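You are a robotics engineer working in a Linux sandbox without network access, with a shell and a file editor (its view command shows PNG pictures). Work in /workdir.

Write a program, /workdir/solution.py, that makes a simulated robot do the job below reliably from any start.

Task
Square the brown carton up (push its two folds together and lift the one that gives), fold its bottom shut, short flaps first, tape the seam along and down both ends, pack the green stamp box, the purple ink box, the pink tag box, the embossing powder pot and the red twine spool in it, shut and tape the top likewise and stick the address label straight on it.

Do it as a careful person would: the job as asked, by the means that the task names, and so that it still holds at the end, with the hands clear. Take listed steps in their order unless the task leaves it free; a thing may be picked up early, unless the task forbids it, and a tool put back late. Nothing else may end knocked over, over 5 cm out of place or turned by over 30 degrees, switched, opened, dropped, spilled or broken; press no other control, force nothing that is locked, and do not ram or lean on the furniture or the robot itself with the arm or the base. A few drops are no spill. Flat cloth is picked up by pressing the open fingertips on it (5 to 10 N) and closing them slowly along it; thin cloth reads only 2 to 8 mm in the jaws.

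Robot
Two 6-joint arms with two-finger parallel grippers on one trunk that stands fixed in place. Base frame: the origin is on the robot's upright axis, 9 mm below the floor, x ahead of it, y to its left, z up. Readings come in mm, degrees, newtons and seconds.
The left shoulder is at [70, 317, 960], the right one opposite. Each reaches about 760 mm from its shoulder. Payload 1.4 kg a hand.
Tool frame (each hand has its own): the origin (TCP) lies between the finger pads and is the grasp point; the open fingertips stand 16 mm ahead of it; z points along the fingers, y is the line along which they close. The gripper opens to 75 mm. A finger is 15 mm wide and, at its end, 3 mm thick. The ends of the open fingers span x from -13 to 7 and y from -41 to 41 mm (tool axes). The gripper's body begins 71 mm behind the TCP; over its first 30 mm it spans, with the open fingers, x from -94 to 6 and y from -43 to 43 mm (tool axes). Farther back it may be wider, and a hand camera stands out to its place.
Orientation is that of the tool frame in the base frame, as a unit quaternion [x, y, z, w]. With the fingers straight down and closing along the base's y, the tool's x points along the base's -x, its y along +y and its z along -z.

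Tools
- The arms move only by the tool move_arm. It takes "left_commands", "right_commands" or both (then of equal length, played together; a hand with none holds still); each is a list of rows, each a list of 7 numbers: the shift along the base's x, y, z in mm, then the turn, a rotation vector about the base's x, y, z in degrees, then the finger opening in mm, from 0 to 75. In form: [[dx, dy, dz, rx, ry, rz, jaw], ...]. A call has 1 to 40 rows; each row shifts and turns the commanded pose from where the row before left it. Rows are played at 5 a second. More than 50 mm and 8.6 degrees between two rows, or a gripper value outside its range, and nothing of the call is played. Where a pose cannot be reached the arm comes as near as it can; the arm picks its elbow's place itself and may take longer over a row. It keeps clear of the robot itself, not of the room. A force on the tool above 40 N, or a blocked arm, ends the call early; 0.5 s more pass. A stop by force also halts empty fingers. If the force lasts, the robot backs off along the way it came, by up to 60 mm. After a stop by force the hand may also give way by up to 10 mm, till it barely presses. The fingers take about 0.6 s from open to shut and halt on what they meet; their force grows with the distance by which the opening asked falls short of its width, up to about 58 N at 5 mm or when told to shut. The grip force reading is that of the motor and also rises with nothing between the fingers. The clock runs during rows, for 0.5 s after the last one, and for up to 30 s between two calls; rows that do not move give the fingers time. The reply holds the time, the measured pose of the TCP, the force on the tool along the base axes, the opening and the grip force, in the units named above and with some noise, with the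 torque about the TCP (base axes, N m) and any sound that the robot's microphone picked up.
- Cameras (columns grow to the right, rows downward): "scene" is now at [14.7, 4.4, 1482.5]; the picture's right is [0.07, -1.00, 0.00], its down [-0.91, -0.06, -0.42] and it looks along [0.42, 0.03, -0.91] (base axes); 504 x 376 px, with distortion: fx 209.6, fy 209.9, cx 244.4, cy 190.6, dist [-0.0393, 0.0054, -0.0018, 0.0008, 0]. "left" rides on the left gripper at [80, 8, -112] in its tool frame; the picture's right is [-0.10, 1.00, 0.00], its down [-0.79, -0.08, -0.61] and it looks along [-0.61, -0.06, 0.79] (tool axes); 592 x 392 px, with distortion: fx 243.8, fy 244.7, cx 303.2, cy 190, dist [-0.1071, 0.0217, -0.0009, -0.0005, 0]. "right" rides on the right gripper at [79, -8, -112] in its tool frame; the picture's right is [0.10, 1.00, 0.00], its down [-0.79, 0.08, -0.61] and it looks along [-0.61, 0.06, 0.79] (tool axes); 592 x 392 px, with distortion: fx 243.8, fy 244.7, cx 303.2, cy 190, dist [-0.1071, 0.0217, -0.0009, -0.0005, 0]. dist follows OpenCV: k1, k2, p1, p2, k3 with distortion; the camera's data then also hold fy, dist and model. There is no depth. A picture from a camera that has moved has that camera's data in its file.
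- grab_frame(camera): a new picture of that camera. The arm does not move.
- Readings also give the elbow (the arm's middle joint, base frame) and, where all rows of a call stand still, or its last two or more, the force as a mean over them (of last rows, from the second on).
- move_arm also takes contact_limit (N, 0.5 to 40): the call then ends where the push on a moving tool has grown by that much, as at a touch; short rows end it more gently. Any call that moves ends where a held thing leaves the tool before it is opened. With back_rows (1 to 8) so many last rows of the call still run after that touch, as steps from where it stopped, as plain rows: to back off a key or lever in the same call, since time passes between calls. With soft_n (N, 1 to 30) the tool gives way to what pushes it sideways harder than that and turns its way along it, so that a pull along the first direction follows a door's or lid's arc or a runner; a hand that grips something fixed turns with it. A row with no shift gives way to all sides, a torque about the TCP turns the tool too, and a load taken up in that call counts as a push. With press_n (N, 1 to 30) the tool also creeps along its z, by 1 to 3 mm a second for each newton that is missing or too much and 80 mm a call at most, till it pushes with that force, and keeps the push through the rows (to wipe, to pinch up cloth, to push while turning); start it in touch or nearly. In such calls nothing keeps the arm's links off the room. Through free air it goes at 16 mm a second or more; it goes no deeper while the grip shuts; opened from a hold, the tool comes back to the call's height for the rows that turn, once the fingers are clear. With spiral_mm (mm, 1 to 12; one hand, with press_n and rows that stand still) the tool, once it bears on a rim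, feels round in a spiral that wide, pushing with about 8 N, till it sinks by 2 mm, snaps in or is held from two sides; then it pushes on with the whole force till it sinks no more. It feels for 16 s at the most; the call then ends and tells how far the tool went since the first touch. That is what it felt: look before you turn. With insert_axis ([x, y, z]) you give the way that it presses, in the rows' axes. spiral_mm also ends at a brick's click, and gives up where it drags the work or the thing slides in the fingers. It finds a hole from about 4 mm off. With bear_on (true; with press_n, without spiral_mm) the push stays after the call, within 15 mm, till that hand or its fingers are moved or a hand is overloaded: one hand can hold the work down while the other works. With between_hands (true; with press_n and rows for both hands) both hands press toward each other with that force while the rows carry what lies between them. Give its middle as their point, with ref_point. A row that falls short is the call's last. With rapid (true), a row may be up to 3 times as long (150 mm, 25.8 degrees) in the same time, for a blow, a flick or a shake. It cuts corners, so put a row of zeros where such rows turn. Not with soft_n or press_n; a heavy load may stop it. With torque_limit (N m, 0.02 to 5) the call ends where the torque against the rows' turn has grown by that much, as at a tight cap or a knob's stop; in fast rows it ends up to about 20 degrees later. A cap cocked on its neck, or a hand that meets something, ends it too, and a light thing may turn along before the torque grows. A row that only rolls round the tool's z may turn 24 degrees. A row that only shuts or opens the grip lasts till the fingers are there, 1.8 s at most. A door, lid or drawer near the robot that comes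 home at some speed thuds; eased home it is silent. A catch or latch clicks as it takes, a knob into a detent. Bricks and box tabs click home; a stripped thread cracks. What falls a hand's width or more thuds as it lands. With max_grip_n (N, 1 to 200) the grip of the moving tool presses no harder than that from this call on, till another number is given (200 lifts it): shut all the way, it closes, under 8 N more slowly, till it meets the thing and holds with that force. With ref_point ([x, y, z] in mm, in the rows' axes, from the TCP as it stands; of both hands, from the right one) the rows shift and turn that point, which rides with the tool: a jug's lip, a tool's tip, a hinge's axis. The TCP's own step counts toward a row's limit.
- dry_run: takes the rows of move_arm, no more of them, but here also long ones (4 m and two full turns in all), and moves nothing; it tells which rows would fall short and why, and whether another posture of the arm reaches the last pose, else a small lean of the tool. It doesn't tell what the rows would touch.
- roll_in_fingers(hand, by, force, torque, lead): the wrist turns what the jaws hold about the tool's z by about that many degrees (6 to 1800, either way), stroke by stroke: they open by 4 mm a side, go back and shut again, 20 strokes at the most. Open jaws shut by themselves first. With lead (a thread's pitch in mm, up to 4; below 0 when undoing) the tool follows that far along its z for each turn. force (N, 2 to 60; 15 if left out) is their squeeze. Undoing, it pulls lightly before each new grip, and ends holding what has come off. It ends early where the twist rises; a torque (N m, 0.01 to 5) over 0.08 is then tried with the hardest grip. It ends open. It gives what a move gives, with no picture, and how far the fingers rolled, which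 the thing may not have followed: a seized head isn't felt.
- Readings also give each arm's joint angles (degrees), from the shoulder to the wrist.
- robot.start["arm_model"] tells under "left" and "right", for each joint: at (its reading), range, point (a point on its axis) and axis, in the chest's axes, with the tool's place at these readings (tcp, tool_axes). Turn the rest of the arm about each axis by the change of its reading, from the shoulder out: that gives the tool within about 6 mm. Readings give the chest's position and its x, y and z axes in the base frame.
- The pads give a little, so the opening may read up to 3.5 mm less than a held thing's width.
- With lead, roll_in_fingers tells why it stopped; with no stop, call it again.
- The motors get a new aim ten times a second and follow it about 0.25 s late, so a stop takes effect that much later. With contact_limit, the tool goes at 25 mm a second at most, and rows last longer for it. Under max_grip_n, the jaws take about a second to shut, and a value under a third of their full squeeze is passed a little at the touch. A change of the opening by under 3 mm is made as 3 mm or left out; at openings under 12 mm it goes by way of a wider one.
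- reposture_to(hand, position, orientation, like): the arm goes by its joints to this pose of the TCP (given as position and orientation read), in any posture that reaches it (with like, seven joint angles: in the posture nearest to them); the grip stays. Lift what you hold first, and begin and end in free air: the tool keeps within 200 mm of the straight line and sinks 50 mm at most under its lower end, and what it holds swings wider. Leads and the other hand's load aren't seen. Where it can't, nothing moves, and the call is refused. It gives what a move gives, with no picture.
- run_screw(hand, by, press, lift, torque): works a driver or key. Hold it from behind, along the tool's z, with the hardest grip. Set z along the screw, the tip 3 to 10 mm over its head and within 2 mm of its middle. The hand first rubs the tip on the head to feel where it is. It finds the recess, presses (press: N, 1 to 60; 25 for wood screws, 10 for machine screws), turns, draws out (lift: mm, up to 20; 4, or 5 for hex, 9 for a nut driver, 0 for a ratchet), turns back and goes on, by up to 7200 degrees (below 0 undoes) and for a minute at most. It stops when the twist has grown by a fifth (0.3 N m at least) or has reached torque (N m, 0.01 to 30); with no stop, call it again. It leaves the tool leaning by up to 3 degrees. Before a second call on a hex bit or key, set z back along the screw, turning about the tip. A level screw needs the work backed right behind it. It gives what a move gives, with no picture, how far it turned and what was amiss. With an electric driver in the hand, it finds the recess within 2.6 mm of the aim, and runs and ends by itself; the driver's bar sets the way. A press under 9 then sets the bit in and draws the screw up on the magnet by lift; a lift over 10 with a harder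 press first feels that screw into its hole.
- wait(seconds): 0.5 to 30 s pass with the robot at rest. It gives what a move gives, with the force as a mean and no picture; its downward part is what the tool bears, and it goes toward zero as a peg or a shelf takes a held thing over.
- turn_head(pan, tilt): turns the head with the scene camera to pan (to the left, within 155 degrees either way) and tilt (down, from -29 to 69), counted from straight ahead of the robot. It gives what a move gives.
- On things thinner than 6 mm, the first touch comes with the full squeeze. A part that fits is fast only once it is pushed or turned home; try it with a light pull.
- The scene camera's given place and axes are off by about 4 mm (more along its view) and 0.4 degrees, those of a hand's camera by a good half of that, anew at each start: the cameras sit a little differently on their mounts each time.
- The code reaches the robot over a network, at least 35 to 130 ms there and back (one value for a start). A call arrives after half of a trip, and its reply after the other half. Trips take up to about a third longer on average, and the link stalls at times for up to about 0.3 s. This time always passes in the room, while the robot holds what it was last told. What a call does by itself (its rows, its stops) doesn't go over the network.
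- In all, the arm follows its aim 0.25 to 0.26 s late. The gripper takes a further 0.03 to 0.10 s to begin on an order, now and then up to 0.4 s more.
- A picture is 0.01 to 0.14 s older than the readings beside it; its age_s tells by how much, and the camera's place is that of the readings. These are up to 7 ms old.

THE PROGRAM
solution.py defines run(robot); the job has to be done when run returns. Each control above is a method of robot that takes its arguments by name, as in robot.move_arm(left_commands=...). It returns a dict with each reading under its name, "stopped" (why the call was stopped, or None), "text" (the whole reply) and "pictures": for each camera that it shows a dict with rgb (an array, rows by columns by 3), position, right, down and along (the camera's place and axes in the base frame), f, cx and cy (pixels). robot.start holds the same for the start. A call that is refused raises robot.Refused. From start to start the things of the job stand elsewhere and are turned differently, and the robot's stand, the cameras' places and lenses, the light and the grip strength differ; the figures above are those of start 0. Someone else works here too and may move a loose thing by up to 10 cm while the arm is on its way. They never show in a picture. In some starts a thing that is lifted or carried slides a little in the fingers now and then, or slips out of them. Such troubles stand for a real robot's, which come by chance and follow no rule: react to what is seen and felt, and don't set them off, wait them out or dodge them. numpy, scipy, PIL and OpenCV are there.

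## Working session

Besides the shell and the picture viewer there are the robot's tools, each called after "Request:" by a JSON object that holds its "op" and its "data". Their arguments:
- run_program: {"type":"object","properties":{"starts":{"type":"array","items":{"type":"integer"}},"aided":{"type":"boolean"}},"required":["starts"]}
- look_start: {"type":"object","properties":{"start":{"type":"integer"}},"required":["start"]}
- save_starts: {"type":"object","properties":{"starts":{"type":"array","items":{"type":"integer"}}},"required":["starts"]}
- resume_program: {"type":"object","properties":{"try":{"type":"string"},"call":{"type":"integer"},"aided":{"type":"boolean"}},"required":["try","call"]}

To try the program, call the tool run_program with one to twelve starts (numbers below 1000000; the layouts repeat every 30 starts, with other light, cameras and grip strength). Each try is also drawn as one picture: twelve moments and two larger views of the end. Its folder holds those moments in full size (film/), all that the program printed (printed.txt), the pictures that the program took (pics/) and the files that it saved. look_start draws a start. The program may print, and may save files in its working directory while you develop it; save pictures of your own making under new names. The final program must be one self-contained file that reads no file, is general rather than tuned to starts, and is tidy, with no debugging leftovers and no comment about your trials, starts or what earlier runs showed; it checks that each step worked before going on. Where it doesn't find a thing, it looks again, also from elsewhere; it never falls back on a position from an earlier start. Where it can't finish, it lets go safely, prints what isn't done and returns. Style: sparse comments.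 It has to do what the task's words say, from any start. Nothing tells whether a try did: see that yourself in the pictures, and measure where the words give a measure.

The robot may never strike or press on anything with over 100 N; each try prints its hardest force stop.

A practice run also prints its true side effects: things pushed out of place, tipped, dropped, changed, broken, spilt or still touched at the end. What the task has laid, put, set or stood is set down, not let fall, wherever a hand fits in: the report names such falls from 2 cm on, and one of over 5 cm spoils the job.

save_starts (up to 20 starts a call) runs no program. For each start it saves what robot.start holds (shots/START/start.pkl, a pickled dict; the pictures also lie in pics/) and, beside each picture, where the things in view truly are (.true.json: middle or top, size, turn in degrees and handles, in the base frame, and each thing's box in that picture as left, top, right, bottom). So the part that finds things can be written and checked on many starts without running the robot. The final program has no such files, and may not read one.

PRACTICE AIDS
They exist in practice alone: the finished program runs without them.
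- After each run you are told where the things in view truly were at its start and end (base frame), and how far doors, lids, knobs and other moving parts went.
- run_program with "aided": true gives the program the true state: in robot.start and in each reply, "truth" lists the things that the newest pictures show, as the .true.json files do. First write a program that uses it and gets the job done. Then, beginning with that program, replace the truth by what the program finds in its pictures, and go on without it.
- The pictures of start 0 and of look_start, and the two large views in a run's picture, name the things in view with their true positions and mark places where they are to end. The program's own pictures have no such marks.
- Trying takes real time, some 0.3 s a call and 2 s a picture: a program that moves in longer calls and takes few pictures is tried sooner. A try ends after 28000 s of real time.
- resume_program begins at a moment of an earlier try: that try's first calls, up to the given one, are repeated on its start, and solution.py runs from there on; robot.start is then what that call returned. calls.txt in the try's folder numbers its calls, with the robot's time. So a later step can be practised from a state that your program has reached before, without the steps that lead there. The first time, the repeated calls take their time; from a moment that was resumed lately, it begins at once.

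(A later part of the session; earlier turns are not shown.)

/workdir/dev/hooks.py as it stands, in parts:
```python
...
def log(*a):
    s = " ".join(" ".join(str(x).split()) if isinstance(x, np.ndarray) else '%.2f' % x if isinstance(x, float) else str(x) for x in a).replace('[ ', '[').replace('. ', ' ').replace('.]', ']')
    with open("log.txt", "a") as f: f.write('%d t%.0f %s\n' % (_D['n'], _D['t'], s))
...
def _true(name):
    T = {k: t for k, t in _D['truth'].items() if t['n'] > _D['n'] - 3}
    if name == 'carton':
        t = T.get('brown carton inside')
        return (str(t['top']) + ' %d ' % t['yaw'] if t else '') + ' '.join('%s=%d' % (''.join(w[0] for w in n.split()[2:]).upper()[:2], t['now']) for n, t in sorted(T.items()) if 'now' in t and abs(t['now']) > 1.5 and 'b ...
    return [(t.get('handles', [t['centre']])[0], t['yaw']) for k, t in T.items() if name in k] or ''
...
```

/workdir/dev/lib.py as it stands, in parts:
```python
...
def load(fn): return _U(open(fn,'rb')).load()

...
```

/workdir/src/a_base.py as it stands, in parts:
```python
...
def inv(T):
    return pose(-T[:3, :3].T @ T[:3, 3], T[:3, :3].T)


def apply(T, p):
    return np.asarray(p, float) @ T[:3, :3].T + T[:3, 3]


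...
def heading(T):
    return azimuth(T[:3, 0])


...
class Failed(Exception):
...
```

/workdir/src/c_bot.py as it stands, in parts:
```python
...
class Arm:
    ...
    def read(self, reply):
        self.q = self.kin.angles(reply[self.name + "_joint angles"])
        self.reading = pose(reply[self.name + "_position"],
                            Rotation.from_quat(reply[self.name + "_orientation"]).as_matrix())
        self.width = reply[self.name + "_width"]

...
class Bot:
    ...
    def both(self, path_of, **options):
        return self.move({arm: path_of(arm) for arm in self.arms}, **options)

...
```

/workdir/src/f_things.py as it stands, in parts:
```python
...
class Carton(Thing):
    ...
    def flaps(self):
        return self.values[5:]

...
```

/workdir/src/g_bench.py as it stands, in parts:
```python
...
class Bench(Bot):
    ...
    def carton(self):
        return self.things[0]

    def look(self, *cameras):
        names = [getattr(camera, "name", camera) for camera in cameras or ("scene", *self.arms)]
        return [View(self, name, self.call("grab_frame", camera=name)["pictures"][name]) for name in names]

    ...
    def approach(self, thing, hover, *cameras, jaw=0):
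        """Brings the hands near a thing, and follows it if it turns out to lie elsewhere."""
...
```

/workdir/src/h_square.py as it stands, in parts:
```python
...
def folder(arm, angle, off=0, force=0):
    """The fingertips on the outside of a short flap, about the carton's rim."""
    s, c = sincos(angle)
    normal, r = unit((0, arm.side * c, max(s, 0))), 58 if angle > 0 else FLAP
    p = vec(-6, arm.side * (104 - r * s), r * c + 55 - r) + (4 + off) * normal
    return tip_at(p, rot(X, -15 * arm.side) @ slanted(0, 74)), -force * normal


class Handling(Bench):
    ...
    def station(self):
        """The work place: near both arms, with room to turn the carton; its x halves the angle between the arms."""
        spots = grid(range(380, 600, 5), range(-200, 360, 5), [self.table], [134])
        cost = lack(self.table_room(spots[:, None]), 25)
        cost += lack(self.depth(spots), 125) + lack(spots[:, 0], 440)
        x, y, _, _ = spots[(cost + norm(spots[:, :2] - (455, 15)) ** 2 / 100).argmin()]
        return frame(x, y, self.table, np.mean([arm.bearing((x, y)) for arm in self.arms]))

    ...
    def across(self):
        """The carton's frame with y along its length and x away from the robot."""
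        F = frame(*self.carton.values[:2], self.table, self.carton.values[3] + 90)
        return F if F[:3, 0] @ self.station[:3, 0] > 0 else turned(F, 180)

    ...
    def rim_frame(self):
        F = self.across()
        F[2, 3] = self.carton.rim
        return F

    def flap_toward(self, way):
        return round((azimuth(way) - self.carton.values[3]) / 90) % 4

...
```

Request:
{"op": "run_program", "data": {"starts": [201,202,203,204,205,206,207,208,209,210,211,212], "aided": true}}

```text
start 201: the program ran to its end; ended at 1107 s after 584 calls; force stops 0; side effects: none; picture: runs/099_start201/film.png
truly, at the start (base frame, mm): brown carton middle [409.0, -39.0, 740.0], turned -98.0 degrees; green stamp box middle [493.0, 349.0, 759.0], turned -43.0 degrees; brown carton inside top [365.0, -33.0, 817.0], turned -98.0 degrees; purple ink box middle [433.0, 285.0, 757.0], turned -43.0 degrees; pink tag box middle [371.0, 220.0, 755.0], turned -43.0 degrees; embossing powder pot middle [524.0, 263.0, 763.0], turned -43.0 degrees; red twine spool middle [459.0, 193.0, 764.0], turned -43.0 degrees; address label middle [364.0, -561.0, 814.0], turned -118.0 degrees; label feeder middle [387.0, -573.0, 776.0], turned -118.0 degrees; red tape gun middle [392.0, -358.0, 767.0], turned -20.0 degrees; brown carton right wall middle [385.0, -218.0, 743.0], turned to 2.0 degrees (shut 90.0, open 0.0); brown carton right bottom flap middle [301.0, -206.0, 743.0], turned to -0.0 degrees (shut 90.0, open 0.0); brown carton back wall middle [389.0, -188.0, 749.0], turned to 178.0 degrees (shut 90.0, open 0.0); brown carton back bottom flap middle [301.0, -176.0, 749.0], turned to 0.0 degrees (shut 90.0, open 0.0); brown carton back top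 flap middle [477.0, -200.0, 749.0], turned to 0.0 degrees (shut 90.0, open 0.0); order goods board middle [456.0, 258.0, 743.0], turned -43.0 degrees
truly, at the end (base frame, mm): brown carton middle [534.0, -100.0, 791.0], turned -150.0 degrees; address label middle [511.0, -58.0, 844.0], turned -61.0 degrees
truly, parts that move: brown carton right wall turns from 90 (shut) to 0 (open) degrees: 2 at the start, 2 to 135 on the way, 89.7 at the end; brown carton right bottom flap turns from 90 (shut) to 0 (open) degrees: -0 at the start, -0 to 98.4 on the way, 89.7 at the end; brown carton back wall turns from 90 (shut) to 0 (open) degrees: 178 at the start, 45 to 178 on the way, 90.3 at the end; brown carton back bottom flap turns from 90 (shut) to 0 (open) degrees: 0 at the start, -2.9 to 90.5 on the way, 89.9 at the end; brown carton back top flap turns from 90 (shut) to 0 (open) degrees: 0 at the start, -1.1 to 90.7 on the way, 90 at the end; brown carton front bottom flap turns from 90 (shut) to 0 (open) degrees: 0 at the start, -2.4 to 90.3 on the way, 89.9 at the end; brown carton left bottom flap turns from 90 (shut) to 0 (open) degrees: 0 at the start, 0 to 101.4 on the way, 89.7 at the end; brown carton left wall turns from 90 (shut) to 0 (open) degrees: 2 at the start, 2 to 135 on the way, 89.7 at the end
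reached 10 584 1106.2

start 202: the program ran to its end; ended at 1139 s after 600 calls; force stops 0; side effects: none; picture: runs/099_start202/film.png
truly, at the start (base frame, mm): brown carton middle [427.0, 162.0, 744.0], turned -1.0 degrees; green stamp box middle [511.0, 445.0, 764.0], turned -84.0 degrees; brown carton inside top [426.0, 117.0, 821.0], turned -1.0 degrees; purple ink box middle [423.0, 436.0, 762.0], turned -84.0 degrees; pink tag box middle [334.0, 427.0, 760.0], turned -84.0 degrees; embossing powder pot middle [477.0, 360.0, 768.0], turned -84.0 degrees; red twine spool middle [383.0, 350.0, 769.0], turned -84.0 degrees; address label middle [491.0, -367.0, 818.0], turned -91.0 degrees; brown carton left bottom flap middle [396.0, 78.0, 751.0], turned to 0.0 degrees (shut 90.0, open 0.0); brown carton front bottom flap middle [426.0, 73.0, 744.0], turned to 0.0 degrees (shut 90.0, open 0.0); brown carton left wall middle [397.0, 162.0, 751.0], turned to 2.0 degrees (shut 90.0, open 0.0); brown carton left top flap middle [398.0, 247.0, 751.0], turned to 0.0 degrees (shut 90.0, open 0.0); red tape gun middle [515.0, -185.0, 772.0], turned 6.0 degrees; brown carton front top flap middle [428.0, 251.0, 744.0], turned to 0.0 degrees (shut 90.0, open 0.0); brown carton back bottom flap middle [576.0, 71.0, 753.0], turned to 0.0 degrees (shut 90.0, open 0.0); order goods board middle [423.0, 400.0, 748.0], turned -84.0 degrees
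truly, at the end (base frame, mm): brown carton middle [494.0, -32.0, 795.0], turned -146.0 degrees; address label middle [474.0, 6.0, 848.0], turned -55.0 degrees
truly, parts that move: brown carton left bottom flap turns from 90 (shut) to 0 (open) degrees: 0 at the start, 0 to 100.1 on the way, 89.7 at the end; brown carton front bottom flap turns from 90 (shut) to 0 (open) degrees: 0 at the start, -1.3 to 90.3 on the way, 89.9 at the end; brown carton left wall turns from 90 (shut) to 0 (open) degrees: 2 at the start, 2 to 110.4 on the way, 89.8 at the end; brown carton left top flap turns from 90 (shut) to 0 (open) degrees: 0 at the start, -95.7 to 98.8 on the way, 89.7 at the end; brown carton front top flap turns from 90 (shut) to 0 (open) degrees: 0 at the start, 0 to 90.3 on the way, 89.7 at the end; brown carton back bottom flap turns from 90 (shut) to 0 (open) degrees: 0 at the start, -1.5 to 90.6 on the way, 89.9 at the end; brown carton back wall turns from 90 (shut) to 0 (open) degrees: 178 at the start, 45 to 178 on the way, 90.2 at the end; brown carton back top flap turns from 90 (shut) to 0 (open) degrees: 0 at the start, -1.3 to 90.8 on the way, 89.5 at the end
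reached 10 600 1138.3

start 203: the program ran to its end; ended at 1131 s after 597 calls; force stops 0; side effects: none; picture: runs/099_start203/film.png
truly, at the start (base frame, mm): brown carton middle [413.0, 216.0, 747.0], turned -67.0 degrees; green stamp box middle [441.0, 412.0, 766.0], turned -172.0 degrees; brown carton inside top [373.0, 198.0, 824.0], turned -67.0 degrees; purple ink box middle [429.0, 499.0, 764.0], turned -172.0 degrees; pink tag box middle [417.0, 589.0, 762.0], turned -172.0 degrees; embossing powder pot middle [354.0, 443.0, 770.0], turned -172.0 degrees; red twine spool middle [341.0, 537.0, 771.0], turned -172.0 degrees; address label middle [570.0, -276.0, 821.0], turned -61.0 degrees; brown carton back bottom flap middle [391.0, 43.0, 756.0], turned to 0.0 degrees (shut 90.0, open 0.0); brown carton front bottom flap middle [332.0, 181.0, 747.0], turned to 0.0 degrees (shut 90.0, open 0.0); brown carton left bottom flap middle [324.0, 210.0, 754.0], turned to 0.0 degrees (shut 90.0, open 0.0); brown carton left wall middle [402.0, 243.0, 754.0], turned to 2.0 degrees (shut 90.0, open 0.0); brown carton back wall middle [473.0, 78.0, 756.0], turned to 178.0 degrees (shut 90.0, open 0.0); brown carton left top flap middle [480.0, 277.0, 754.0], turned to 0.0 degrees (shut 90.0, open 0.0); order goods board middle [393.0, 499.0, 750.0], turned -172.0 degrees; brown carton front top flap middle [495.0, 251.0, 747.0], turned to 0.0 degrees (shut 90.0, open 0.0)
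truly, at the end (base frame, mm): brown carton middle [488.0, 64.0, 798.0], turned -144.0 degrees; address label middle [461.0, 99.0, 851.0], turned -53.0 degrees; brown carton right top flap middle [387.0, 85.0, 845.0], turned to 89.8 degrees (shut 90.0, open 0.0); brown carton back top flap middle [419.0, 157.0, 848.0], turned to 90.1 degrees (shut 90.0, open 0.0)
truly, parts that move: brown carton back bottom flap turns from 90 (shut) to 0 (open) degrees: 0 at the start, -1.5 to 90.5 on the way, 89.9 at the end; brown carton front bottom flap turns from 90 (shut) to 0 (open) degrees: 0 at the start, -1.1 to 90.3 on the way, 90 at the end; brown carton left bottom flap turns from 90 (shut) to 0 (open) degrees: 0 at the start, 0 to 98.6 on the way, 89.7 at the end; brown carton left wall turns from 90 (shut) to 0 (open) degrees: 2 at the start, 2 to 135 on the way, 89.7 at the end; brown carton back wall turns from 90 (shut) to 0 (open) degrees: 178 at the start, 45 to 178 on the way, 90.3 at the end; brown carton left top flap turns from 90 (shut) to 0 (open) degrees: 0 at the start, -96.9 to 97.8 on the way, 89.8 at the end; brown carton front top flap turns from 90 (shut) to 0 (open) degrees: 0 at the start, -0.1 to 90.3 on the way, 90.1 at the end; brown carton back top flap turns from 90 (shut) to 0 (open) degrees: 0 at the start, -1.6 to 90.8 on the way, 90.1 at the end
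reached 10 597 1130.2

start 204: the program ran to its end; ended at 1175 s after 601 calls; force stops 0; side effects: none; picture: runs/099_start204/film.png
truly, at the start (base frame, mm): green stamp box middle [395.0, 324.0, 764.0], turned 125.0 degrees; brown carton inside top [488.0, 153.0, 821.0], turned -82.0 degrees; purple ink box middle [467.0, 375.0, 762.0], turned 125.0 degrees; pink tag box middle [540.0, 428.0, 760.0], turned 125.0 degrees; embossing powder pot middle [382.0, 415.0, 768.0], turned 125.0 degrees; red twine spool middle [459.0, 471.0, 769.0], turned 125.0 degrees; address label middle [668.0, -333.0, 818.0], turned -83.0 degrees; brown carton back bottom flap middle [464.0, -2.0, 754.0], turned to 0.0 degrees (shut 90.0, open 0.0); brown carton right bottom flap middle [472.0, -31.0, 747.0], turned to -0.0 degrees (shut 90.0, open 0.0); brown carton front bottom flap middle [444.0, 147.0, 745.0], turned to 0.0 degrees (shut 90.0, open 0.0); brown carton left bottom flap middle [443.0, 177.0, 751.0], turned to 0.0 degrees (shut 90.0, open 0.0); brown carton back wall middle [552.0, 10.0, 754.0], turned to 178.0 degrees (shut 90.0, open 0.0); brown carton left wall middle [528.0, 189.0, 751.0], turned to 2.0 degrees (shut 90.0, open 0.0); order goods board middle [449.0, 407.0, 748.0], turned 125.0 degrees; brown carton back top flap middle [640.0, 23.0, 754.0], turned to 0.0 degrees (shut 90.0, open 0.0); red tape gun middle [606.0, -149.0, 772.0], turned 4.0 degrees
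truly, at the end (base frame, mm): brown carton middle [527.0, -50.0, 796.0], turned -147.0 degrees; address label middle [502.0, -12.0, 848.0], turned -56.0 degrees; brown carton right top flap middle [428.0, -23.0, 842.0], turned to 89.7 degrees (shut 90.0, open 0.0)
truly, parts that move: brown carton back bottom flap turns from 90 (shut) to 0 (open) degrees: 0 at the start, 0 to 90.6 on the way, 89.7 at the end; brown carton right bottom flap turns from 90 (shut) to 0 (open) degrees: -0 at the start, -0 to 101.6 on the way, 89.7 at the end; brown carton front bottom flap turns from 90 (shut) to 0 (open) degrees: 0 at the start, -0.8 to 90.3 on the way, 90 at the end; brown carton left bottom flap turns from 90 (shut) to 0 (open) degrees: 0 at the start, 0 to 100.7 on the way, 89.7 at the end; brown carton back wall turns from 90 (shut) to 0 (open) degrees: 178 at the start, 45 to 178 on the way, 90.2 at the end; brown carton left wall turns from 90 (shut) to 0 (open) degrees: 2 at the start, 2 to 114.6 on the way, 89.8 at the end; brown carton back top flap turns from 90 (shut) to 0 (open) degrees: 0 at the start, -1.1 to 90.6 on the way, 89.8 at the end; brown carton left top flap turns from 90 (shut) to 0 (open) degrees: 0 at the start, -96.3 to 94.4 on the way, 89.7 at the end
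reached 10 601 1174.6

start 205: the program ran to its end; ended at 1099 s after 584 calls; force stops 0; side effects: none; picture: runs/099_start205/film.png
truly, at the start (base frame, mm): brown carton middle [468.0, 289.0, 742.0], turned -68.0 degrees; green stamp box middle [323.0, 593.0, 762.0], turned 62.0 degrees; brown carton inside top [426.0, 272.0, 819.0], turned -68.0 degrees; purple ink box middle [401.0, 552.0, 760.0], turned 62.0 degrees; pink tag box middle [480.0, 510.0, 758.0], turned 62.0 degrees; embossing powder pot middle [398.0, 646.0, 766.0], turned 62.0 degrees; red twine spool middle [482.0, 602.0, 767.0], turned 62.0 degrees; address label middle [622.0, -203.0, 816.0], turned -82.0 degrees; brown carton back bottom flap middle [443.0, 117.0, 751.0], turned to 0.0 degrees (shut 90.0, open 0.0); order goods board middle [421.0, 582.0, 746.0], turned 62.0 degrees; brown carton front bottom flap middle [385.0, 255.0, 742.0], turned to 0.0 degrees (shut 90.0, open 0.0); brown carton back wall middle [525.0, 151.0, 751.0], turned to 178.0 degrees (shut 90.0, open 0.0); brown carton left bottom flap middle [378.0, 285.0, 749.0], turned to 0.0 degrees (shut 90.0, open 0.0); red tape gun middle [564.0, -64.0, 770.0], turned 11.0 degrees; brown carton left wall middle [456.0, 317.0, 749.0], turned to 2.0 degrees (shut 90.0, open 0.0); brown carton back top flap middle [607.0, 184.0, 751.0], turned to 0.0 degrees (shut 90.0, open 0.0)
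truly, at the end (base frame, mm): brown carton middle [502.0, 55.0, 794.0], turned -142.0 degrees; address label middle [475.0, 88.0, 846.0], turned -52.0 degrees; brown carton right top flap middle [400.0, 73.0, 840.0], turned to 89.8 degrees (shut 90.0, open 0.0); brown carton back top flap middle [430.0, 146.0, 844.0], turned to 89.8 degrees (shut 90.0, open 0.0)
truly, parts that move: brown carton back bottom flap turns from 90 (shut) to 0 (open) degrees: 0 at the start, -1.5 to 90.6 on the way, 89.8 at the end; brown carton front bottom flap turns from 90 (shut) to 0 (open) degrees: 0 at the start, -1.2 to 90.3 on the way, 89.8 at the end; brown carton back wall turns from 90 (shut) to 0 (open) degrees: 178 at the start, 45 to 178 on the way, 90.2 at the end; brown carton left bottom flap turns from 90 (shut) to 0 (open) degrees: 0 at the start, 0 to 101.6 on the way, 89.7 at the end; brown carton left wall turns from 90 (shut) to 0 (open) degrees: 2 at the start, 2 to 135 on the way, 89.8 at the end; brown carton back top flap turns from 90 (shut) to 0 (open) degrees: 0 at the start, -1.1 to 90.6 on the way, 89.8 at the end; brown carton left top flap turns from 90 (shut) to 0 (open) degrees: 0 at the start, -98.4 to 94.9 on the way, 89.8 at the end; brown carton front top flap turns from 90 (shut) to 0 (open) degrees: 0 at the start, -0.3 to 90.3 on the way, 90.1 at the end
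reached 10 584 1097.9

start 206: the program ran to its end; ended at 1113 s after 574 calls; force stops 0; side effects: none; picture: runs/099_start206/film.png
truly, at the start (base frame, mm): green stamp box middle [287.0, 346.0, 754.0], turned 115.0 degrees; brown carton inside top [382.0, 128.0, 812.0], turned -91.0 degrees; purple ink box middle [367.0, 383.0, 752.0], turned 115.0 degrees; pink tag box middle [449.0, 420.0, 750.0], turned 115.0 degrees; embossing powder pot middle [291.0, 438.0, 758.0], turned 115.0 degrees; red twine spool middle [378.0, 477.0, 759.0], turned 115.0 degrees; address label middle [578.0, -385.0, 808.0], turned -60.0 degrees; label feeder middle [601.0, -372.0, 771.0], turned -60.0 degrees; red tape gun middle [491.0, -202.0, 762.0], turned 15.0 degrees; order goods board middle [356.0, 417.0, 738.0], turned 115.0 degrees; brown carton right wall middle [422.0, -53.0, 738.0], turned to 2.0 degrees (shut 90.0, open 0.0); brown carton right bottom flap middle [337.0, -51.0, 738.0], turned to -0.0 degrees (shut 90.0, open 0.0); brown carton right top flap middle [507.0, -55.0, 738.0], turned to -0.0 degrees (shut 90.0, open 0.0); brown carton back wall middle [423.0, -23.0, 744.0], turned to 178.0 degrees (shut 90.0, open 0.0); brown carton back bottom flap middle [334.0, -21.0, 744.0], turned to 0.0 degrees (shut 90.0, open 0.0); brown carton back top flap middle [512.0, -25.0, 744.0], turned to 0.0 degrees (shut 90.0, open 0.0)
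truly, at the end (base frame, mm): brown carton middle [501.0, -28.0, 786.0], turned -148.0 degrees; address label middle [474.0, 6.0, 839.0], turned -58.0 degrees
truly, parts that move: brown carton right wall turns from 90 (shut) to 0 (open) degrees: 2 at the start, 2 to 135 on the way, 89.8 at the end; brown carton right bottom flap turns from 90 (shut) to 0 (open) degrees: -0 at the start, -0 to 98.4 on the way, 89.7 at the end; brown carton right top flap turns from 90 (shut) to 0 (open) degrees: -0 at the start, -91.9 to 97.1 on the way, 89.8 at the end; brown carton back wall turns from 90 (shut) to 0 (open) degrees: 178 at the start, 45 to 178 on the way, 90.2 at the end; brown carton back bottom flap turns from 90 (shut) to 0 (open) degrees: 0 at the start, -1.5 to 90.5 on the way, 89.7 at the end; brown carton back top flap turns from 90 (shut) to 0 (open) degrees: 0 at the start, -1.3 to 90.8 on the way, 90.1 at the end; brown carton left bottom flap turns from 90 (shut) to 0 (open) degrees: 0 at the start, 0 to 97.6 on the way, 89.7 at the end; brown carton front bottom flap turns from 90 (shut) to 0 (open) degrees: 0 at the start, -1.4 to 90.3 on the way, 89.7 at the end
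reached 10 574 1111.8

start 207: the program ran to its end; ended at 1170 s after 621 calls; force stops 0; side effects: none; picture: runs/099_start207/film.png
truly, at the start (base frame, mm): brown carton middle [433.0, -76.0, 751.0], turned -101.0 degrees; green stamp box middle [448.0, 135.0, 770.0], turned 122.0 degrees; brown carton inside top [390.0, -68.0, 827.0], turned -101.0 degrees; purple ink box middle [522.0, 182.0, 768.0], turned 122.0 degrees; pink tag box middle [598.0, 230.0, 766.0], turned 122.0 degrees; embossing powder pot middle [440.0, 227.0, 774.0], turned 122.0 degrees; red twine spool middle [520.0, 278.0, 775.0], turned 122.0 degrees; brown carton back bottom flap middle [318.0, -207.0, 760.0], turned to 0.0 degrees (shut 90.0, open 0.0); brown carton front bottom flap middle [346.0, -60.0, 751.0], turned to 0.0 degrees (shut 90.0, open 0.0); brown carton left bottom flap middle [356.0, -31.0, 757.0], turned to 0.0 degrees (shut 90.0, open 0.0); brown carton back wall middle [405.0, -223.0, 760.0], turned to 178.0 degrees (shut 90.0, open 0.0); brown carton left wall middle [439.0, -47.0, 757.0], turned to 2.0 degrees (shut 90.0, open 0.0); brown carton back top flap middle [493.0, -240.0, 760.0], turned to 0.0 degrees (shut 90.0, open 0.0); brown carton front top flap middle [521.0, -93.0, 751.0], turned to 0.0 degrees (shut 90.0, open 0.0); brown carton left top flap middle [522.0, -63.0, 757.0], turned to 0.0 degrees (shut 90.0, open 0.0); red tape gun middle [384.0, -397.0, 778.0], turned -13.0 degrees
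truly, at the end (base frame, mm): brown carton middle [546.0, -121.0, 802.0], turned -148.0 degrees; address label middle [519.0, -84.0, 854.0], turned -58.0 degrees
truly, parts that move: brown carton back bottom flap turns from 90 (shut) to 0 (open) degrees: 0 at the start, -1.5 to 90.7 on the way, 89.8 at the end; brown carton front bottom flap turns from 90 (shut) to 0 (open) degrees: 0 at the start, -1.1 to 90.3 on the way, 89.8 at the end; brown carton left bottom flap turns from 90 (shut) to 0 (open) degrees: 0 at the start, 0 to 101.9 on the way, 89.7 at the end; brown carton back wall turns from 90 (shut) to 0 (open) degrees: 178 at the start, 45 to 178 on the way, 90.2 at the end; brown carton left wall turns from 90 (shut) to 0 (open) degrees: 2 at the start, 2 to 135 on the way, 89.7 at the end; brown carton back top flap turns from 90 (shut) to 0 (open) degrees: 0 at the start, -1.4 to 90.7 on the way, 89.8 at the end; brown carton front top flap turns from 90 (shut) to 0 (open) degrees: 0 at the start, -0.1 to 90.3 on the way, 90.1 at the end; brown carton left top flap turns from 90 (shut) to 0 (open) degrees: 0 at the start, -93.3 to 95.7 on the way, 89.8 at the end
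reached 10 621 1169.5

start 208: the program ran to its end; ended at 1123 s after 598 calls; force stops 0; side effects: none; picture: runs/099_start208/film.png
truly, at the start (base frame, mm): brown carton middle [482.0, -6.0, 746.0], turned -90.0 degrees; green stamp box middle [578.0, 224.0, 765.0], turned -147.0 degrees; brown carton inside top [437.0, -6.0, 822.0], turned -90.0 degrees; purple ink box middle [530.0, 297.0, 763.0], turned -147.0 degrees; pink tag box middle [480.0, 372.0, 761.0], turned -147.0 degrees; embossing powder pot middle [487.0, 213.0, 769.0], turned -147.0 degrees; red twine spool middle [434.0, 293.0, 770.0], turned -147.0 degrees; address label middle [478.0, -535.0, 819.0], turned -72.0 degrees; label feeder middle [502.0, -527.0, 781.0], turned -72.0 degrees; red tape gun middle [476.0, -329.0, 773.0], turned 0.0 degrees; brown carton right bottom flap middle [396.0, -186.0, 748.0], turned to -0.0 degrees (shut 90.0, open 0.0); brown carton back bottom flap middle [392.0, -156.0, 755.0], turned to 0.0 degrees (shut 90.0, open 0.0); order goods board middle [498.0, 281.0, 749.0], turned -147.0 degrees; brown carton back wall middle [481.0, -156.0, 755.0], turned to 178.0 degrees (shut 90.0, open 0.0)
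truly, at the end (base frame, mm): brown carton middle [544.0, -96.0, 797.0], turned -147.0 degrees; address label middle [519.0, -56.0, 850.0], turned -57.0 degrees
truly, parts that move: brown carton right bottom flap turns from 90 (shut) to 0 (open) degrees: -0 at the start, -0 to 98.3 on the way, 89.7 at the end; brown carton back bottom flap turns from 90 (shut) to 0 (open) degrees: 0 at the start, -1.5 to 90.5 on the way, 89.9 at the end; brown carton back wall turns from 90 (shut) to 0 (open) degrees: 178 at the start, 45 to 178 on the way, 90.3 at the end; brown carton left bottom flap turns from 90 (shut) to 0 (open) degrees: 0 at the start, 0 to 98.2 on the way, 89.7 at the end; brown carton front bottom flap turns from 90 (shut) to 0 (open) degrees: 0 at the start, -1.4 to 90.3 on the way, 89.9 at the end; brown carton left wall turns from 90 (shut) to 0 (open) degrees: 2 at the start, 2 to 109.6 on the way, 89.7 at the end; brown carton back top flap turns from 90 (shut) to 0 (open) degrees: 0 at the start, -1.3 to 90.7 on the way, 89.7 at the end; brown carton left top flap turns from 90 (shut) to 0 (open) degrees: 0 at the start, -94.9 to 95.5 on the way, 89.7 at the end
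reached 10 598 1122.0

start 209: the program ran to its end; ended at 1146 s after 607 calls; force stops 0; side effects: none; picture: runs/099_start209/film.png
truly, at the start (base frame, mm): brown carton middle [390.0, 239.0, 750.0], turned -60.0 degrees; green stamp box middle [318.0, 425.0, 769.0], turned -174.0 degrees; brown carton inside top [351.0, 216.0, 827.0], turned -60.0 degrees; purple ink box middle [309.0, 513.0, 767.0], turned -174.0 degrees; pink tag box middle [300.0, 602.0, 765.0], turned -174.0 degrees; embossing powder pot middle [232.0, 459.0, 773.0], turned -174.0 degrees; red twine spool middle [223.0, 553.0, 774.0], turned -174.0 degrees; address label middle [513.0, -282.0, 823.0], turned -62.0 degrees; brown carton back bottom flap middle [389.0, 65.0, 759.0], turned to 0.0 degrees (shut 90.0, open 0.0); brown carton front bottom flap middle [313.0, 194.0, 750.0], turned to 0.0 degrees (shut 90.0, open 0.0); brown carton left bottom flap middle [301.0, 222.0, 756.0], turned to 0.0 degrees (shut 90.0, open 0.0); brown carton back wall middle [465.0, 110.0, 759.0], turned to 178.0 degrees (shut 90.0, open 0.0); order goods board middle [273.0, 513.0, 753.0], turned -174.0 degrees; red tape gun middle [476.0, -116.0, 777.0], turned 16.0 degrees; brown carton left wall middle [374.0, 265.0, 756.0], turned to 2.0 degrees (shut 90.0, open 0.0); brown carton left top flap middle [448.0, 308.0, 756.0], turned to 0.0 degrees (shut 90.0, open 0.0)
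truly, at the end (base frame, mm): brown carton middle [492.0, 49.0, 801.0], turned -139.0 degrees; address label middle [459.0, 82.0, 853.0], turned -49.0 degrees; brown carton back top flap middle [415.0, 136.0, 851.0], turned to 90.1 degrees (shut 90.0, open 0.0); brown carton right top flap middle [389.0, 62.0, 848.0], turned to 89.7 degrees (shut 90.0, open 0.0); brown carton front top flap middle [466.0, 78.0, 851.0], turned to 90.1 degrees (shut 90.0, open 0.0)
truly, parts that move: brown carton back bottom flap turns from 90 (shut) to 0 (open) degrees: 0 at the start, 0 to 90.6 on the way, 89.9 at the end; brown carton front bottom flap turns from 90 (shut) to 0 (open) degrees: 0 at the start, -0.3 to 90.3 on the way, 89.9 at the end; brown carton left bottom flap turns from 90 (shut) to 0 (open) degrees: 0 at the start, 0 to 99.4 on the way, 89.7 at the end; brown carton back wall turns from 90 (shut) to 0 (open) degrees: 178 at the start, 45 to 178 on the way, 90.2 at the end; brown carton left wall turns from 90 (shut) to 0 (open) degrees: 2 at the start, 2 to 135 on the way, 89.8 at the end; brown carton left top flap turns from 90 (shut) to 0 (open) degrees: 0 at the start, -95 to 96.2 on the way, 89.7 at the end; brown carton front top flap turns from 90 (shut) to 0 (open) degrees: 0 at the start, -16.7 to 90.3 on the way, 90.1 at the end; brown carton right bottom flap turns from 90 (shut) to 0 (open) degrees: -0 at the start, -0 to 99.3 on the way, 89.7 at the end
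reached 10 607 1145.2

start 210: the program ran to its end; ended at 915 s after 470 calls; force stops 0; side effects: none; picture: runs/099_start210/film.png
truly, at the start (base frame, mm): green stamp box middle [577.0, 557.0, 767.0], turned -91.0 degrees; brown carton inside top [423.0, 256.0, 824.0], turned -70.0 degrees; purple ink box middle [489.0, 559.0, 765.0], turned -91.0 degrees; pink tag box middle [399.0, 561.0, 763.0], turned -91.0 degrees; embossing powder pot middle [533.0, 476.0, 771.0], turned -91.0 degrees; red twine spool middle [438.0, 478.0, 772.0], turned -91.0 degrees; address label middle [540.0, -255.0, 821.0], turned -82.0 degrees; brown carton back bottom flap middle [434.0, 100.0, 757.0], turned to 0.0 degrees (shut 90.0, open 0.0); red tape gun middle [529.0, -58.0, 775.0], turned 1.0 degrees; brown carton front bottom flap middle [382.0, 241.0, 748.0], turned to 0.0 degrees (shut 90.0, open 0.0); brown carton back wall middle [517.0, 131.0, 757.0], turned to 178.0 degrees (shut 90.0, open 0.0); brown carton left bottom flap middle [375.0, 270.0, 754.0], turned to 0.0 degrees (shut 90.0, open 0.0); order goods board middle [484.0, 523.0, 751.0], turned -91.0 degrees; brown carton left wall middle [455.0, 300.0, 754.0], turned to 2.0 degrees (shut 90.0, open 0.0); label feeder middle [566.0, -252.0, 783.0], turned -82.0 degrees; brown carton back top flap middle [601.0, 162.0, 757.0], turned to 0.0 degrees (shut 90.0, open 0.0)
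truly, at the end (base frame, mm): brown carton middle [332.0, 159.0, 799.0], turned 55.0 degrees; green stamp box middle [386.0, 116.0, 766.0], turned -127.0 degrees; brown carton inside top [395.0, 115.0, 754.0], turned 55.0 degrees; purple ink box middle [455.0, 123.0, 766.0], turned 55.0 degrees; pink tag box middle [413.0, 57.0, 764.0], turned 53.0 degrees; embossing powder pot middle [428.0, 174.0, 772.0], turned 23.0 degrees; red twine spool middle [348.0, 63.0, 773.0], turned -125.0 degrees; address label middle [540.0, -255.0, 821.0], turned -82.0 degrees; brown carton left top flap middle [319.0, 4.0, 871.0], turned to -47.0 degrees (shut 90.0, open 0.0); brown carton right top flap middle [472.0, 227.0, 871.0], turned to -48.4 degrees (shut 90.0, open 0.0); brown carton front top flap middle [331.0, 159.0, 887.0], turned to -0.8 degrees (shut 90.0, open 0.0); brown carton back top flap middle [459.0, 71.0, 887.0], turned to -1.3 degrees (shut 90.0, open 0.0); brown carton right wall middle [456.0, 203.0, 798.0], turned to 89.8 degrees (shut 90.0, open 0.0); brown carton left wall middle [334.0, 27.0, 798.0], turned to 89.8 degrees (shut 90.0, open 0.0); brown carton back wall middle [458.0, 72.0, 798.0], turned to 90.2 degrees (shut 90.0, open 0.0); brown carton right bottom flap middle [434.0, 172.0, 751.0], turned to 89.7 degrees (shut 90.0, open 0.0)
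truly, parts that move: brown carton back bottom flap turns from 90 (shut) to 0 (open) degrees: 0 at the start, -0.2 to 90.6 on the way, 89.7 at the end; brown carton front bottom flap turns from 90 (shut) to 0 (open) degrees: 0 at the start, -0.5 to 90.3 on the way, 90 at the end; brown carton back wall turns from 90 (shut) to 0 (open) degrees: 178 at the start, 45 to 178 on the way, 90.2 at the end; brown carton left bottom flap turns from 90 (shut) to 0 (open) degrees: 0 at the start, 0 to 100.7 on the way, 89.7 at the end; brown carton left wall turns from 90 (shut) to 0 (open) degrees: 2 at the start, 2 to 113.8 on the way, 89.8 at the end; brown carton back top flap turns from 90 (shut) to 0 (open) degrees: 0 at the start, -1.4 to 1.2 on the way, -1.3 at the end; brown carton left top flap turns from 90 (shut) to 0 (open) degrees: 0 at the start, -94.7 to 0 on the way, -47 at the end; brown carton front top flap turns from 90 (shut) to 0 (open) degrees: 0 at the start, -1 to 5 on the way, -0.8 at the end
FAILED 7 470 Failed('the short flaps do not stay folded')

start 211: the program ran to its end; ended at 1143 s after 598 calls; force stops 0; side effects: none; picture: runs/099_start211/film.png
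truly, at the start (base frame, mm): green stamp box middle [541.0, 563.0, 753.0], turned -65.0 degrees; brown carton inside top [463.0, 191.0, 811.0], turned -71.0 degrees; purple ink box middle [462.0, 526.0, 751.0], turned -65.0 degrees; pink tag box middle [381.0, 487.0, 749.0], turned -65.0 degrees; embossing powder pot middle [539.0, 471.0, 757.0], turned -65.0 degrees; red twine spool middle [453.0, 431.0, 758.0], turned -65.0 degrees; address label middle [549.0, -327.0, 808.0], turned -72.0 degrees; brown carton back bottom flap middle [469.0, 34.0, 743.0], turned to 0.0 degrees (shut 90.0, open 0.0); brown carton right bottom flap middle [482.0, 7.0, 737.0], turned to -0.0 degrees (shut 90.0, open 0.0); brown carton front bottom flap middle [421.0, 177.0, 734.0], turned to 0.0 degrees (shut 90.0, open 0.0); brown carton left bottom flap middle [415.0, 206.0, 741.0], turned to 0.0 degrees (shut 90.0, open 0.0); brown carton back wall middle [553.0, 63.0, 743.0], turned to 178.0 degrees (shut 90.0, open 0.0); red tape gun middle [547.0, -136.0, 761.0], turned 8.0 degrees; brown carton left wall middle [496.0, 233.0, 741.0], turned to 2.0 degrees (shut 90.0, open 0.0); order goods board middle [474.0, 491.0, 737.0], turned -65.0 degrees; brown carton back top flap middle [637.0, 91.0, 743.0], turned to 0.0 degrees (shut 90.0, open 0.0)
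truly, at the end (base frame, mm): brown carton middle [507.0, -14.0, 785.0], turned -148.0 degrees; address label middle [481.0, 25.0, 838.0], turned -57.0 degrees
truly, parts that move: brown carton back bottom flap turns from 90 (shut) to 0 (open) degrees: 0 at the start, -1.1 to 90.5 on the way, 89.8 at the end; brown carton right bottom flap turns from 90 (shut) to 0 (open) degrees: -0 at the start, -0 to 98.8 on the way, 89.7 at the end; brown carton front bottom flap turns from 90 (shut) to 0 (open) degrees: 0 at the start, -1.5 to 90.3 on the way, 90 at the end; brown carton left bottom flap turns from 90 (shut) to 0 (open) degrees: 0 at the start, 0 to 98.1 on the way, 89.7 at the end; brown carton back wall turns from 90 (shut) to 0 (open) degrees: 178 at the start, 45 to 178 on the way, 90.3 at the end; brown carton left wall turns from 90 (shut) to 0 (open) degrees: 2 at the start, 2 to 106.6 on the way, 89.7 at the end; brown carton back top flap turns from 90 (shut) to 0 (open) degrees: 0 at the start, -1.4 to 90.6 on the way, 89.7 at the end; brown carton left top flap turns from 90 (shut) to 0 (open) degrees: 0 at the start, -95.5 to 95 on the way, 89.7 at the end
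reached 10 598 1142.4

start 212: the program ran to its end; ended at 1118 s after 590 calls; force stops 0; side effects: none; picture: runs/099_start212/film.png
truly, at the start (base frame, mm): brown carton middle [451.0, 20.0, 749.0], turned -95.0 degrees; green stamp box middle [586.0, 347.0, 768.0], turned -74.0 degrees; brown carton inside top [406.0, 24.0, 826.0], turned -95.0 degrees; purple ink box middle [502.0, 322.0, 766.0], turned -74.0 degrees; pink tag box middle [416.0, 297.0, 764.0], turned -74.0 degrees; embossing powder pot middle [569.0, 257.0, 772.0], turned -74.0 degrees; red twine spool middle [478.0, 230.0, 773.0], turned -74.0 degrees; address label middle [430.0, -503.0, 822.0], turned -88.0 degrees; label feeder middle [455.0, -502.0, 785.0], turned -88.0 degrees; red tape gun middle [430.0, -290.0, 776.0], turned -18.0 degrees; brown carton right bottom flap middle [349.0, -152.0, 752.0], turned to -0.0 degrees (shut 90.0, open 0.0); brown carton right wall middle [434.0, -160.0, 752.0], turned to 2.0 degrees (shut 90.0, open 0.0); brown carton back bottom flap middle [348.0, -121.0, 758.0], turned to 0.0 degrees (shut 90.0, open 0.0); brown carton back wall middle [437.0, -130.0, 758.0], turned to 178.0 degrees (shut 90.0, open 0.0); order goods board middle [508.0, 287.0, 752.0], turned -74.0 degrees; brown carton back top flap middle [525.0, -138.0, 758.0], turned to 0.0 degrees (shut 90.0, open 0.0)
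truly, at the end (base frame, mm): brown carton middle [506.0, -47.0, 800.0], turned -151.0 degrees; address label middle [479.0, -10.0, 853.0], turned -62.0 degrees
truly, parts that move: brown carton right bottom flap turns from 90 (shut) to 0 (open) degrees: -0 at the start, -0 to 98.6 on the way, 89.7 at the end; brown carton right wall turns from 90 (shut) to 0 (open) degrees: 2 at the start, 2 to 135 on the way, 89.8 at the end; brown carton back bottom flap turns from 90 (shut) to 0 (open) degrees: 0 at the start, 0 to 90.5 on the way, 89.8 at the end; brown carton back wall turns from 90 (shut) to 0 (open) degrees: 178 at the start, 45 to 178 on the way, 90.2 at the end; brown carton back top flap turns from 90 (shut) to 0 (open) degrees: 0 at the start, -1.2 to 90.7 on the way, 89.8 at the end; brown carton left bottom flap turns from 90 (shut) to 0 (open) degrees: 0 at the start, 0 to 98.5 on the way, 89.7 at the end; brown carton front bottom flap turns from 90 (shut) to 0 (open) degrees: 0 at the start, -0.2 to 90.3 on the way, 89.8 at the end; brown carton left wall turns from 90 (shut) to 0 (open) degrees: 2 at the start, 2 to 103 on the way, 89.8 at the end
reached 10 590 1116.9
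```

```bash
cd /workdir; grep -v miss runs/099_start210/log.txt | tail -32 | cut -c1-200; grep -c TROUBLE runs/099_*/log.txt | tr '\n' ' '; grep -h "TROUBLE\|stopped" runs/099_*/log.txt | cut -c1-150; sed -n '/def pack(/,$p' src/j_pack.py
```

```text
414 t818   gripped 45.30 [2.2 2.6 0.7]
419 t828   set [3.3 0.7 3.9] 45.30
423 t835   fit green stamp box ok 0.67 [369.9 302.4 743.6 28.3] d [4.8 1.9 1.5 -0.3] [([378.0, 303.0, 761.0], -152.0)]
423 t835   plan green stamp box 1.10 [0 5 0] [-3 -8 9.8]
428 t842   gripped 45.30 [2.3 -1.7 0.2]
432 t849   fit carton ok 0.70 [413.5 106.9 741.1 53.6 -0.8 -49.4 1.2 -44.3 -1.9] d [-0.2 0.3 -0.4 -1.5] [420.0, 107.0, 754.0] 53 FB=90 LT=-47 RT=-49
435 t856   set [-2 1.5 -0.9] 45.60
438 t861   fit green stamp box ok 0.57 [405.3 105.8 749 53.3] d [-1.1 3.6 -1.2 -0.3] [([410.0, 106.0, 767.0], -127.0)]
438 t861 STEP 7 fold its top shut
440 t865   fit carton ok 0.81 [412 107.7 742.4 52.8 0.4 -49.6 0.5 -44.5 -1.2] d [-1.5 0.8 1.3 -0.8] [420.0, 107.0, 754.0] 53 FB=90 LT=-47 RT=-49
441 t868   short [-13.6 55.1 34.2] [-4.7 -54.7 42.5] 110.46
446 t874   fit carton ok 0.75 [412.2 104.2 741.7 53.4 -0.3 -49.8 0.7 -45.4 -1.2] d [0.2 -3.5 -0.7 0.6] [418.0, 104.0, 754.0] 53 LT=-47 RT=-49
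448 t878   fit carton ok 0.83 [410.2 105.2 742.4 52.4 0.5 -50.2 0.3 -44.6 -1 ] d [-2.1 1 0.6 -1 ] [418.0, 104.0, 754.0] 53 LT=-47 RT=-49
449 t882   short [-13.6 53.8 33.6] [-5.6 -53.8 44.4] 108.44
454 t888   fit carton ok 0.75 [409.7 102.4 741.6 54.1 -0.1 -49.7 0.5 -45.6 -1.2] d [-0.5 -2.8 -0.7 1.7] [415.0, 102.0, 754.0] 54 LT=-47 RT=-48
456 t891   fit carton ok 0.81 [407.5 103.3 742.2 53.3 0.5 -49.8 0.4 -44.6 -1.2] d [-2.2 0.9 0.6 -0.8] [415.0, 102.0, 754.0] 54 LT=-47 RT=-48
457 t895   short [-12.6 54.7 32.9] [-5.2 -54.1 43.4] 109.49
462 t901   fit carton ok 0.77 [391.4 119 741.1 55.4 -0.2 -49.1 -0.9 -45.2 -2.7] d [-16.1 15.7 -1 2.1] [397.0, 118.0, 754.0] 55 LT=-47 RT=-48
464 t905   fit carton ok 0.81 [389 119.1 742.7 54.6 0.4 -49.5 -0.9 -47.3 -2.3] d [-2.4 0.1 1.6 -0.8] [397.0, 118.0, 754.0] 55 LT=-47 RT=-48
465 t908   short [-12.6 54.7 35.7] [-4.9 -51.7 44.3] 107.05
470 t914   fit carton ok 0.75 [388.7 115.5 741.8 55.8 -0.1 -49.4 -1 -45.9 -2.4] d [-0.2 -3.6 -0.9 1.2] [395.0, 115.0, 754.0] 55 LT=-47 RT=-48
470 t914 FAILED Traceback (most recent call last):
  File "solution.py", line 2418, in run
    log('STEP', i, words); step()
                           ~~~~^^
  File "solution.py", line 1729, in fold_flaps
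    self.fold_short_flaps()
    ~~~~~~~~~~~~~~~~~~~~~^^
  File "solution.py", line 1693, in fold_short_flaps
    raise Failed("the short flaps do not stay folded")
<run_path>.Failed: the short flaps do not stay folded

runs/099_start201/log.txt:0 runs/099_start202/log.txt:0 runs/099_start203/log.txt:0 runs/099_start204/log.txt:0 runs/099_start205/log.txt:0 runs/099_start206/log.txt:0 runs/099_start207/log.txt:0 runs/099_start208/log.txt:0 runs/099_start209/log.txt:0 runs/099_start210/log.txt:1 runs/099_start211/log.txt:0 runs/099_start212/log.txt:0 354 t693   TROUBLE the pink tag box cannot be gripped
    def pack(self):
        def crowding(F):
            tips = carried(F, grid((-76, 0, 76), [160], [50], [0]))
            return lack(np.min([norm(tips[..., :2] - thing.values[:2]).min(-1) for thing in self.goods], 0), 125) / 8

        left, right = self.arms
        poses = [(arm, splayer(arm, angle, up)) for arm in self.arms for angle, up in ((-15, 55), (90, 0))]
        poses += [(left, slot @ tip_at(20 * Z, rot(Y, 10) @ DOWN)) for slot in slots(0, [64], [10])[::3]]
        place = self.best_place(poses, left.bearing(self.station[:3, 3]), crowding)
        yaw = self.carton.values[3]
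        self.face(yaw + wrap(heading(place) + 90 - yaw, 180), place[:3, 3], (14, 6))
        self.insist(self.splay, left, right)
        self.insist(self.splay, right, left)
        far = slots(49, (40, 48, 56), (20, 24))
        middle, ends = slots(-3, (0, 8), (7, 10, 13)), slots(-3, (64, 72), (7, 10, 13))
        waiting = dict(zip(self.goods, (far, far, ends, ends, middle)))
        while waiting:
            self.insist(self.stow, waiting)
        self.things = [thing for thing in self.things if thing not in self.goods]
```

```bash
cd /workdir && ls runs/099_start210/film; grep -h " short " runs/099_start2*/log.txt | cut -c1-80 | tr '\n' '|'; grep miss runs/099_start210/log.txt | tail -8; python3 - <<'E'
import cv2,numpy as np
d='/workdir/runs/099_start210/'
a=cv2.imread(d+'f440_carton.jpg'); b=cv2.imread(d+'f446_carton.jpg')
cv2.imwrite('/workdir/v/m.png',np.hstack([a,b]))
E
```

```text
00_0s.png
01_114s.png
02_265s.png
03_367s.png
04_434s.png
05_496s.png
06_573s.png
07_611s.png
08_717s.png
09_849s.png
10_891s.png
11_915s.png
112 t190   short [-6.2 78.5 47.3] [-1.5 -76.8 45.6] 155.36|402 t767   short [-8.5 57.7 36.4] [-5.4 -55.5 46.9] 113.82|122 t203   short [-7.6 75.3 42.5] [-2.9 -74.8 42 ] 150.18|414 t784   short [-4.4 64.2 35.3] [-7.3 -54.5 41.9] 118.98|122 t210   short [-6 72.9 44.4] [-1.8 -78.2 42 ] 151.12|415 t790   short [-9.3 63.5 35 ] [-5.7 -58.3 42.8] 122.08|129 t241   short [-4.4 72.9 41.7] [-3 -74.4 45.1] 147.26|419 t826   short [-8 60.7 36.6] [-4.7 -56.2 42.7] 117.15|112 t188   short [-7.8 74.3 44.1] [-2.9 -76.8 45.2] 151.19|402 t762   short [-10.9 61.3 36.7] [-6.8 -56.1 42.2] 117.66|102 t178   short [-4.7 71.4 45.5] [-5 -73.8 43.6] 145.23|392 t761   short [-8.6 63.9 37.9] [-7.1 -57.7 45.6] 121.79|121 t208   short [-4.3 73.4 43.2] [-8.8 -75.7 43 ] 149.15|439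 t829   short [-7.8 53 33.5] [-7 -55.6 46.5] 109.38|112 t188   short [-7.1 74.8 45.1] [-3.9 -76.1 43.2] 151.03|416 t786   short [-8.6 59 37.2] [-6.2 -58.3 43.8] 117.49|112 t189   short [-6.8 71.2 40.1] [-4.2 -72.1 41.7] 143.38|417 t793   short [-9.1 54.5 38.5] [-13.7 -49 34.2] 103.74|425 t808   short [-5.7 59.3 38.9] [-6.4 -63 42.4] 122.43|112 t196   short [-5.1 72.1 41.2] [-4 -76.4 43.9] 148.59|441 t868   short [-13.6 55.1 34.2] [-4.7 -54.7 42.5] 110.46|449 t882   short [-13.6 53.8 33.6] [-5.6 -53.8 44.4] 108.44|457 t895   short [-12.6 54.7 32.9] [-5.2 -54.1 43.4] 109.49|465 t908   short [-12.6 54.7 35.7] [-4.9 -51.7 44.3] 107.05|    raise Failed("the short flaps do not stay folded")|<run_path>.Failed: the short flaps do not stay folded|112 t192   short [-5.1 73.7 43.4] [-1.9 -73.3 43.9] 147.00|416 t796   short [-5.5 59.5 34.2] [-5.1 -55.1 44.4] 115.09|112 t188   short [-5.7 72 44 ] [-4 -74.3 44.6] 146.31|404 t766   short [-5.8 60.1 38.4] [-2.3 -57.9 45.3] 118.28|439 t865   miss left 3.02 0.79
439 t865   miss right 1.28 0.22
447 t878   miss left 0.88 0.70
447 t878   miss right 2.02 0.20
455 t891   miss left 1.12 0.59
455 t891   miss right 1.99 0.18
463 t905   miss left 2.31 0.62
463 t905   miss right 2.85 0.19
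```

View /workdir/v/m.png

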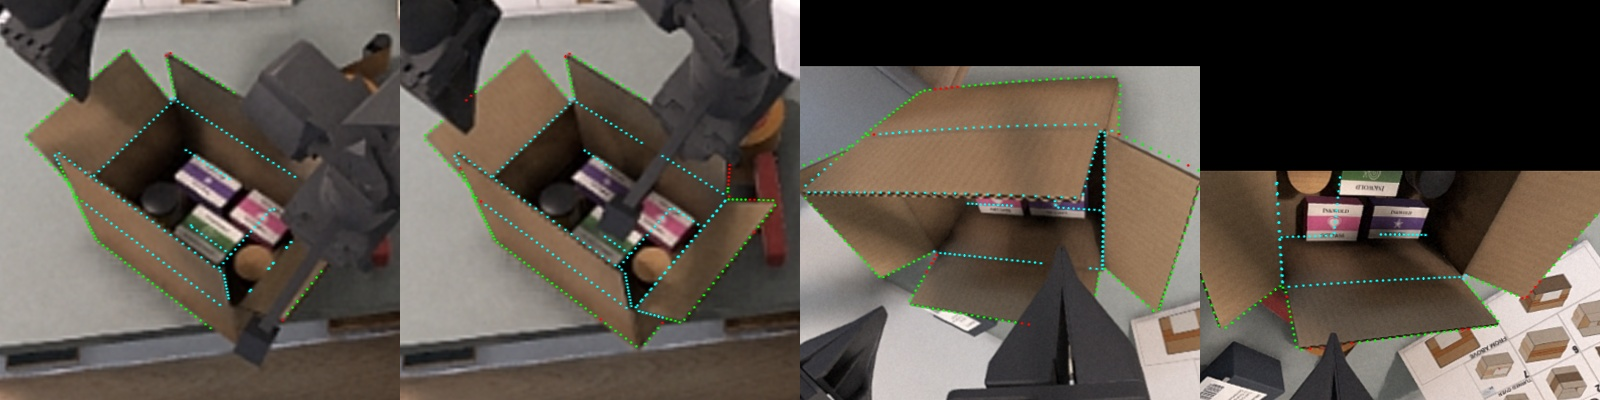

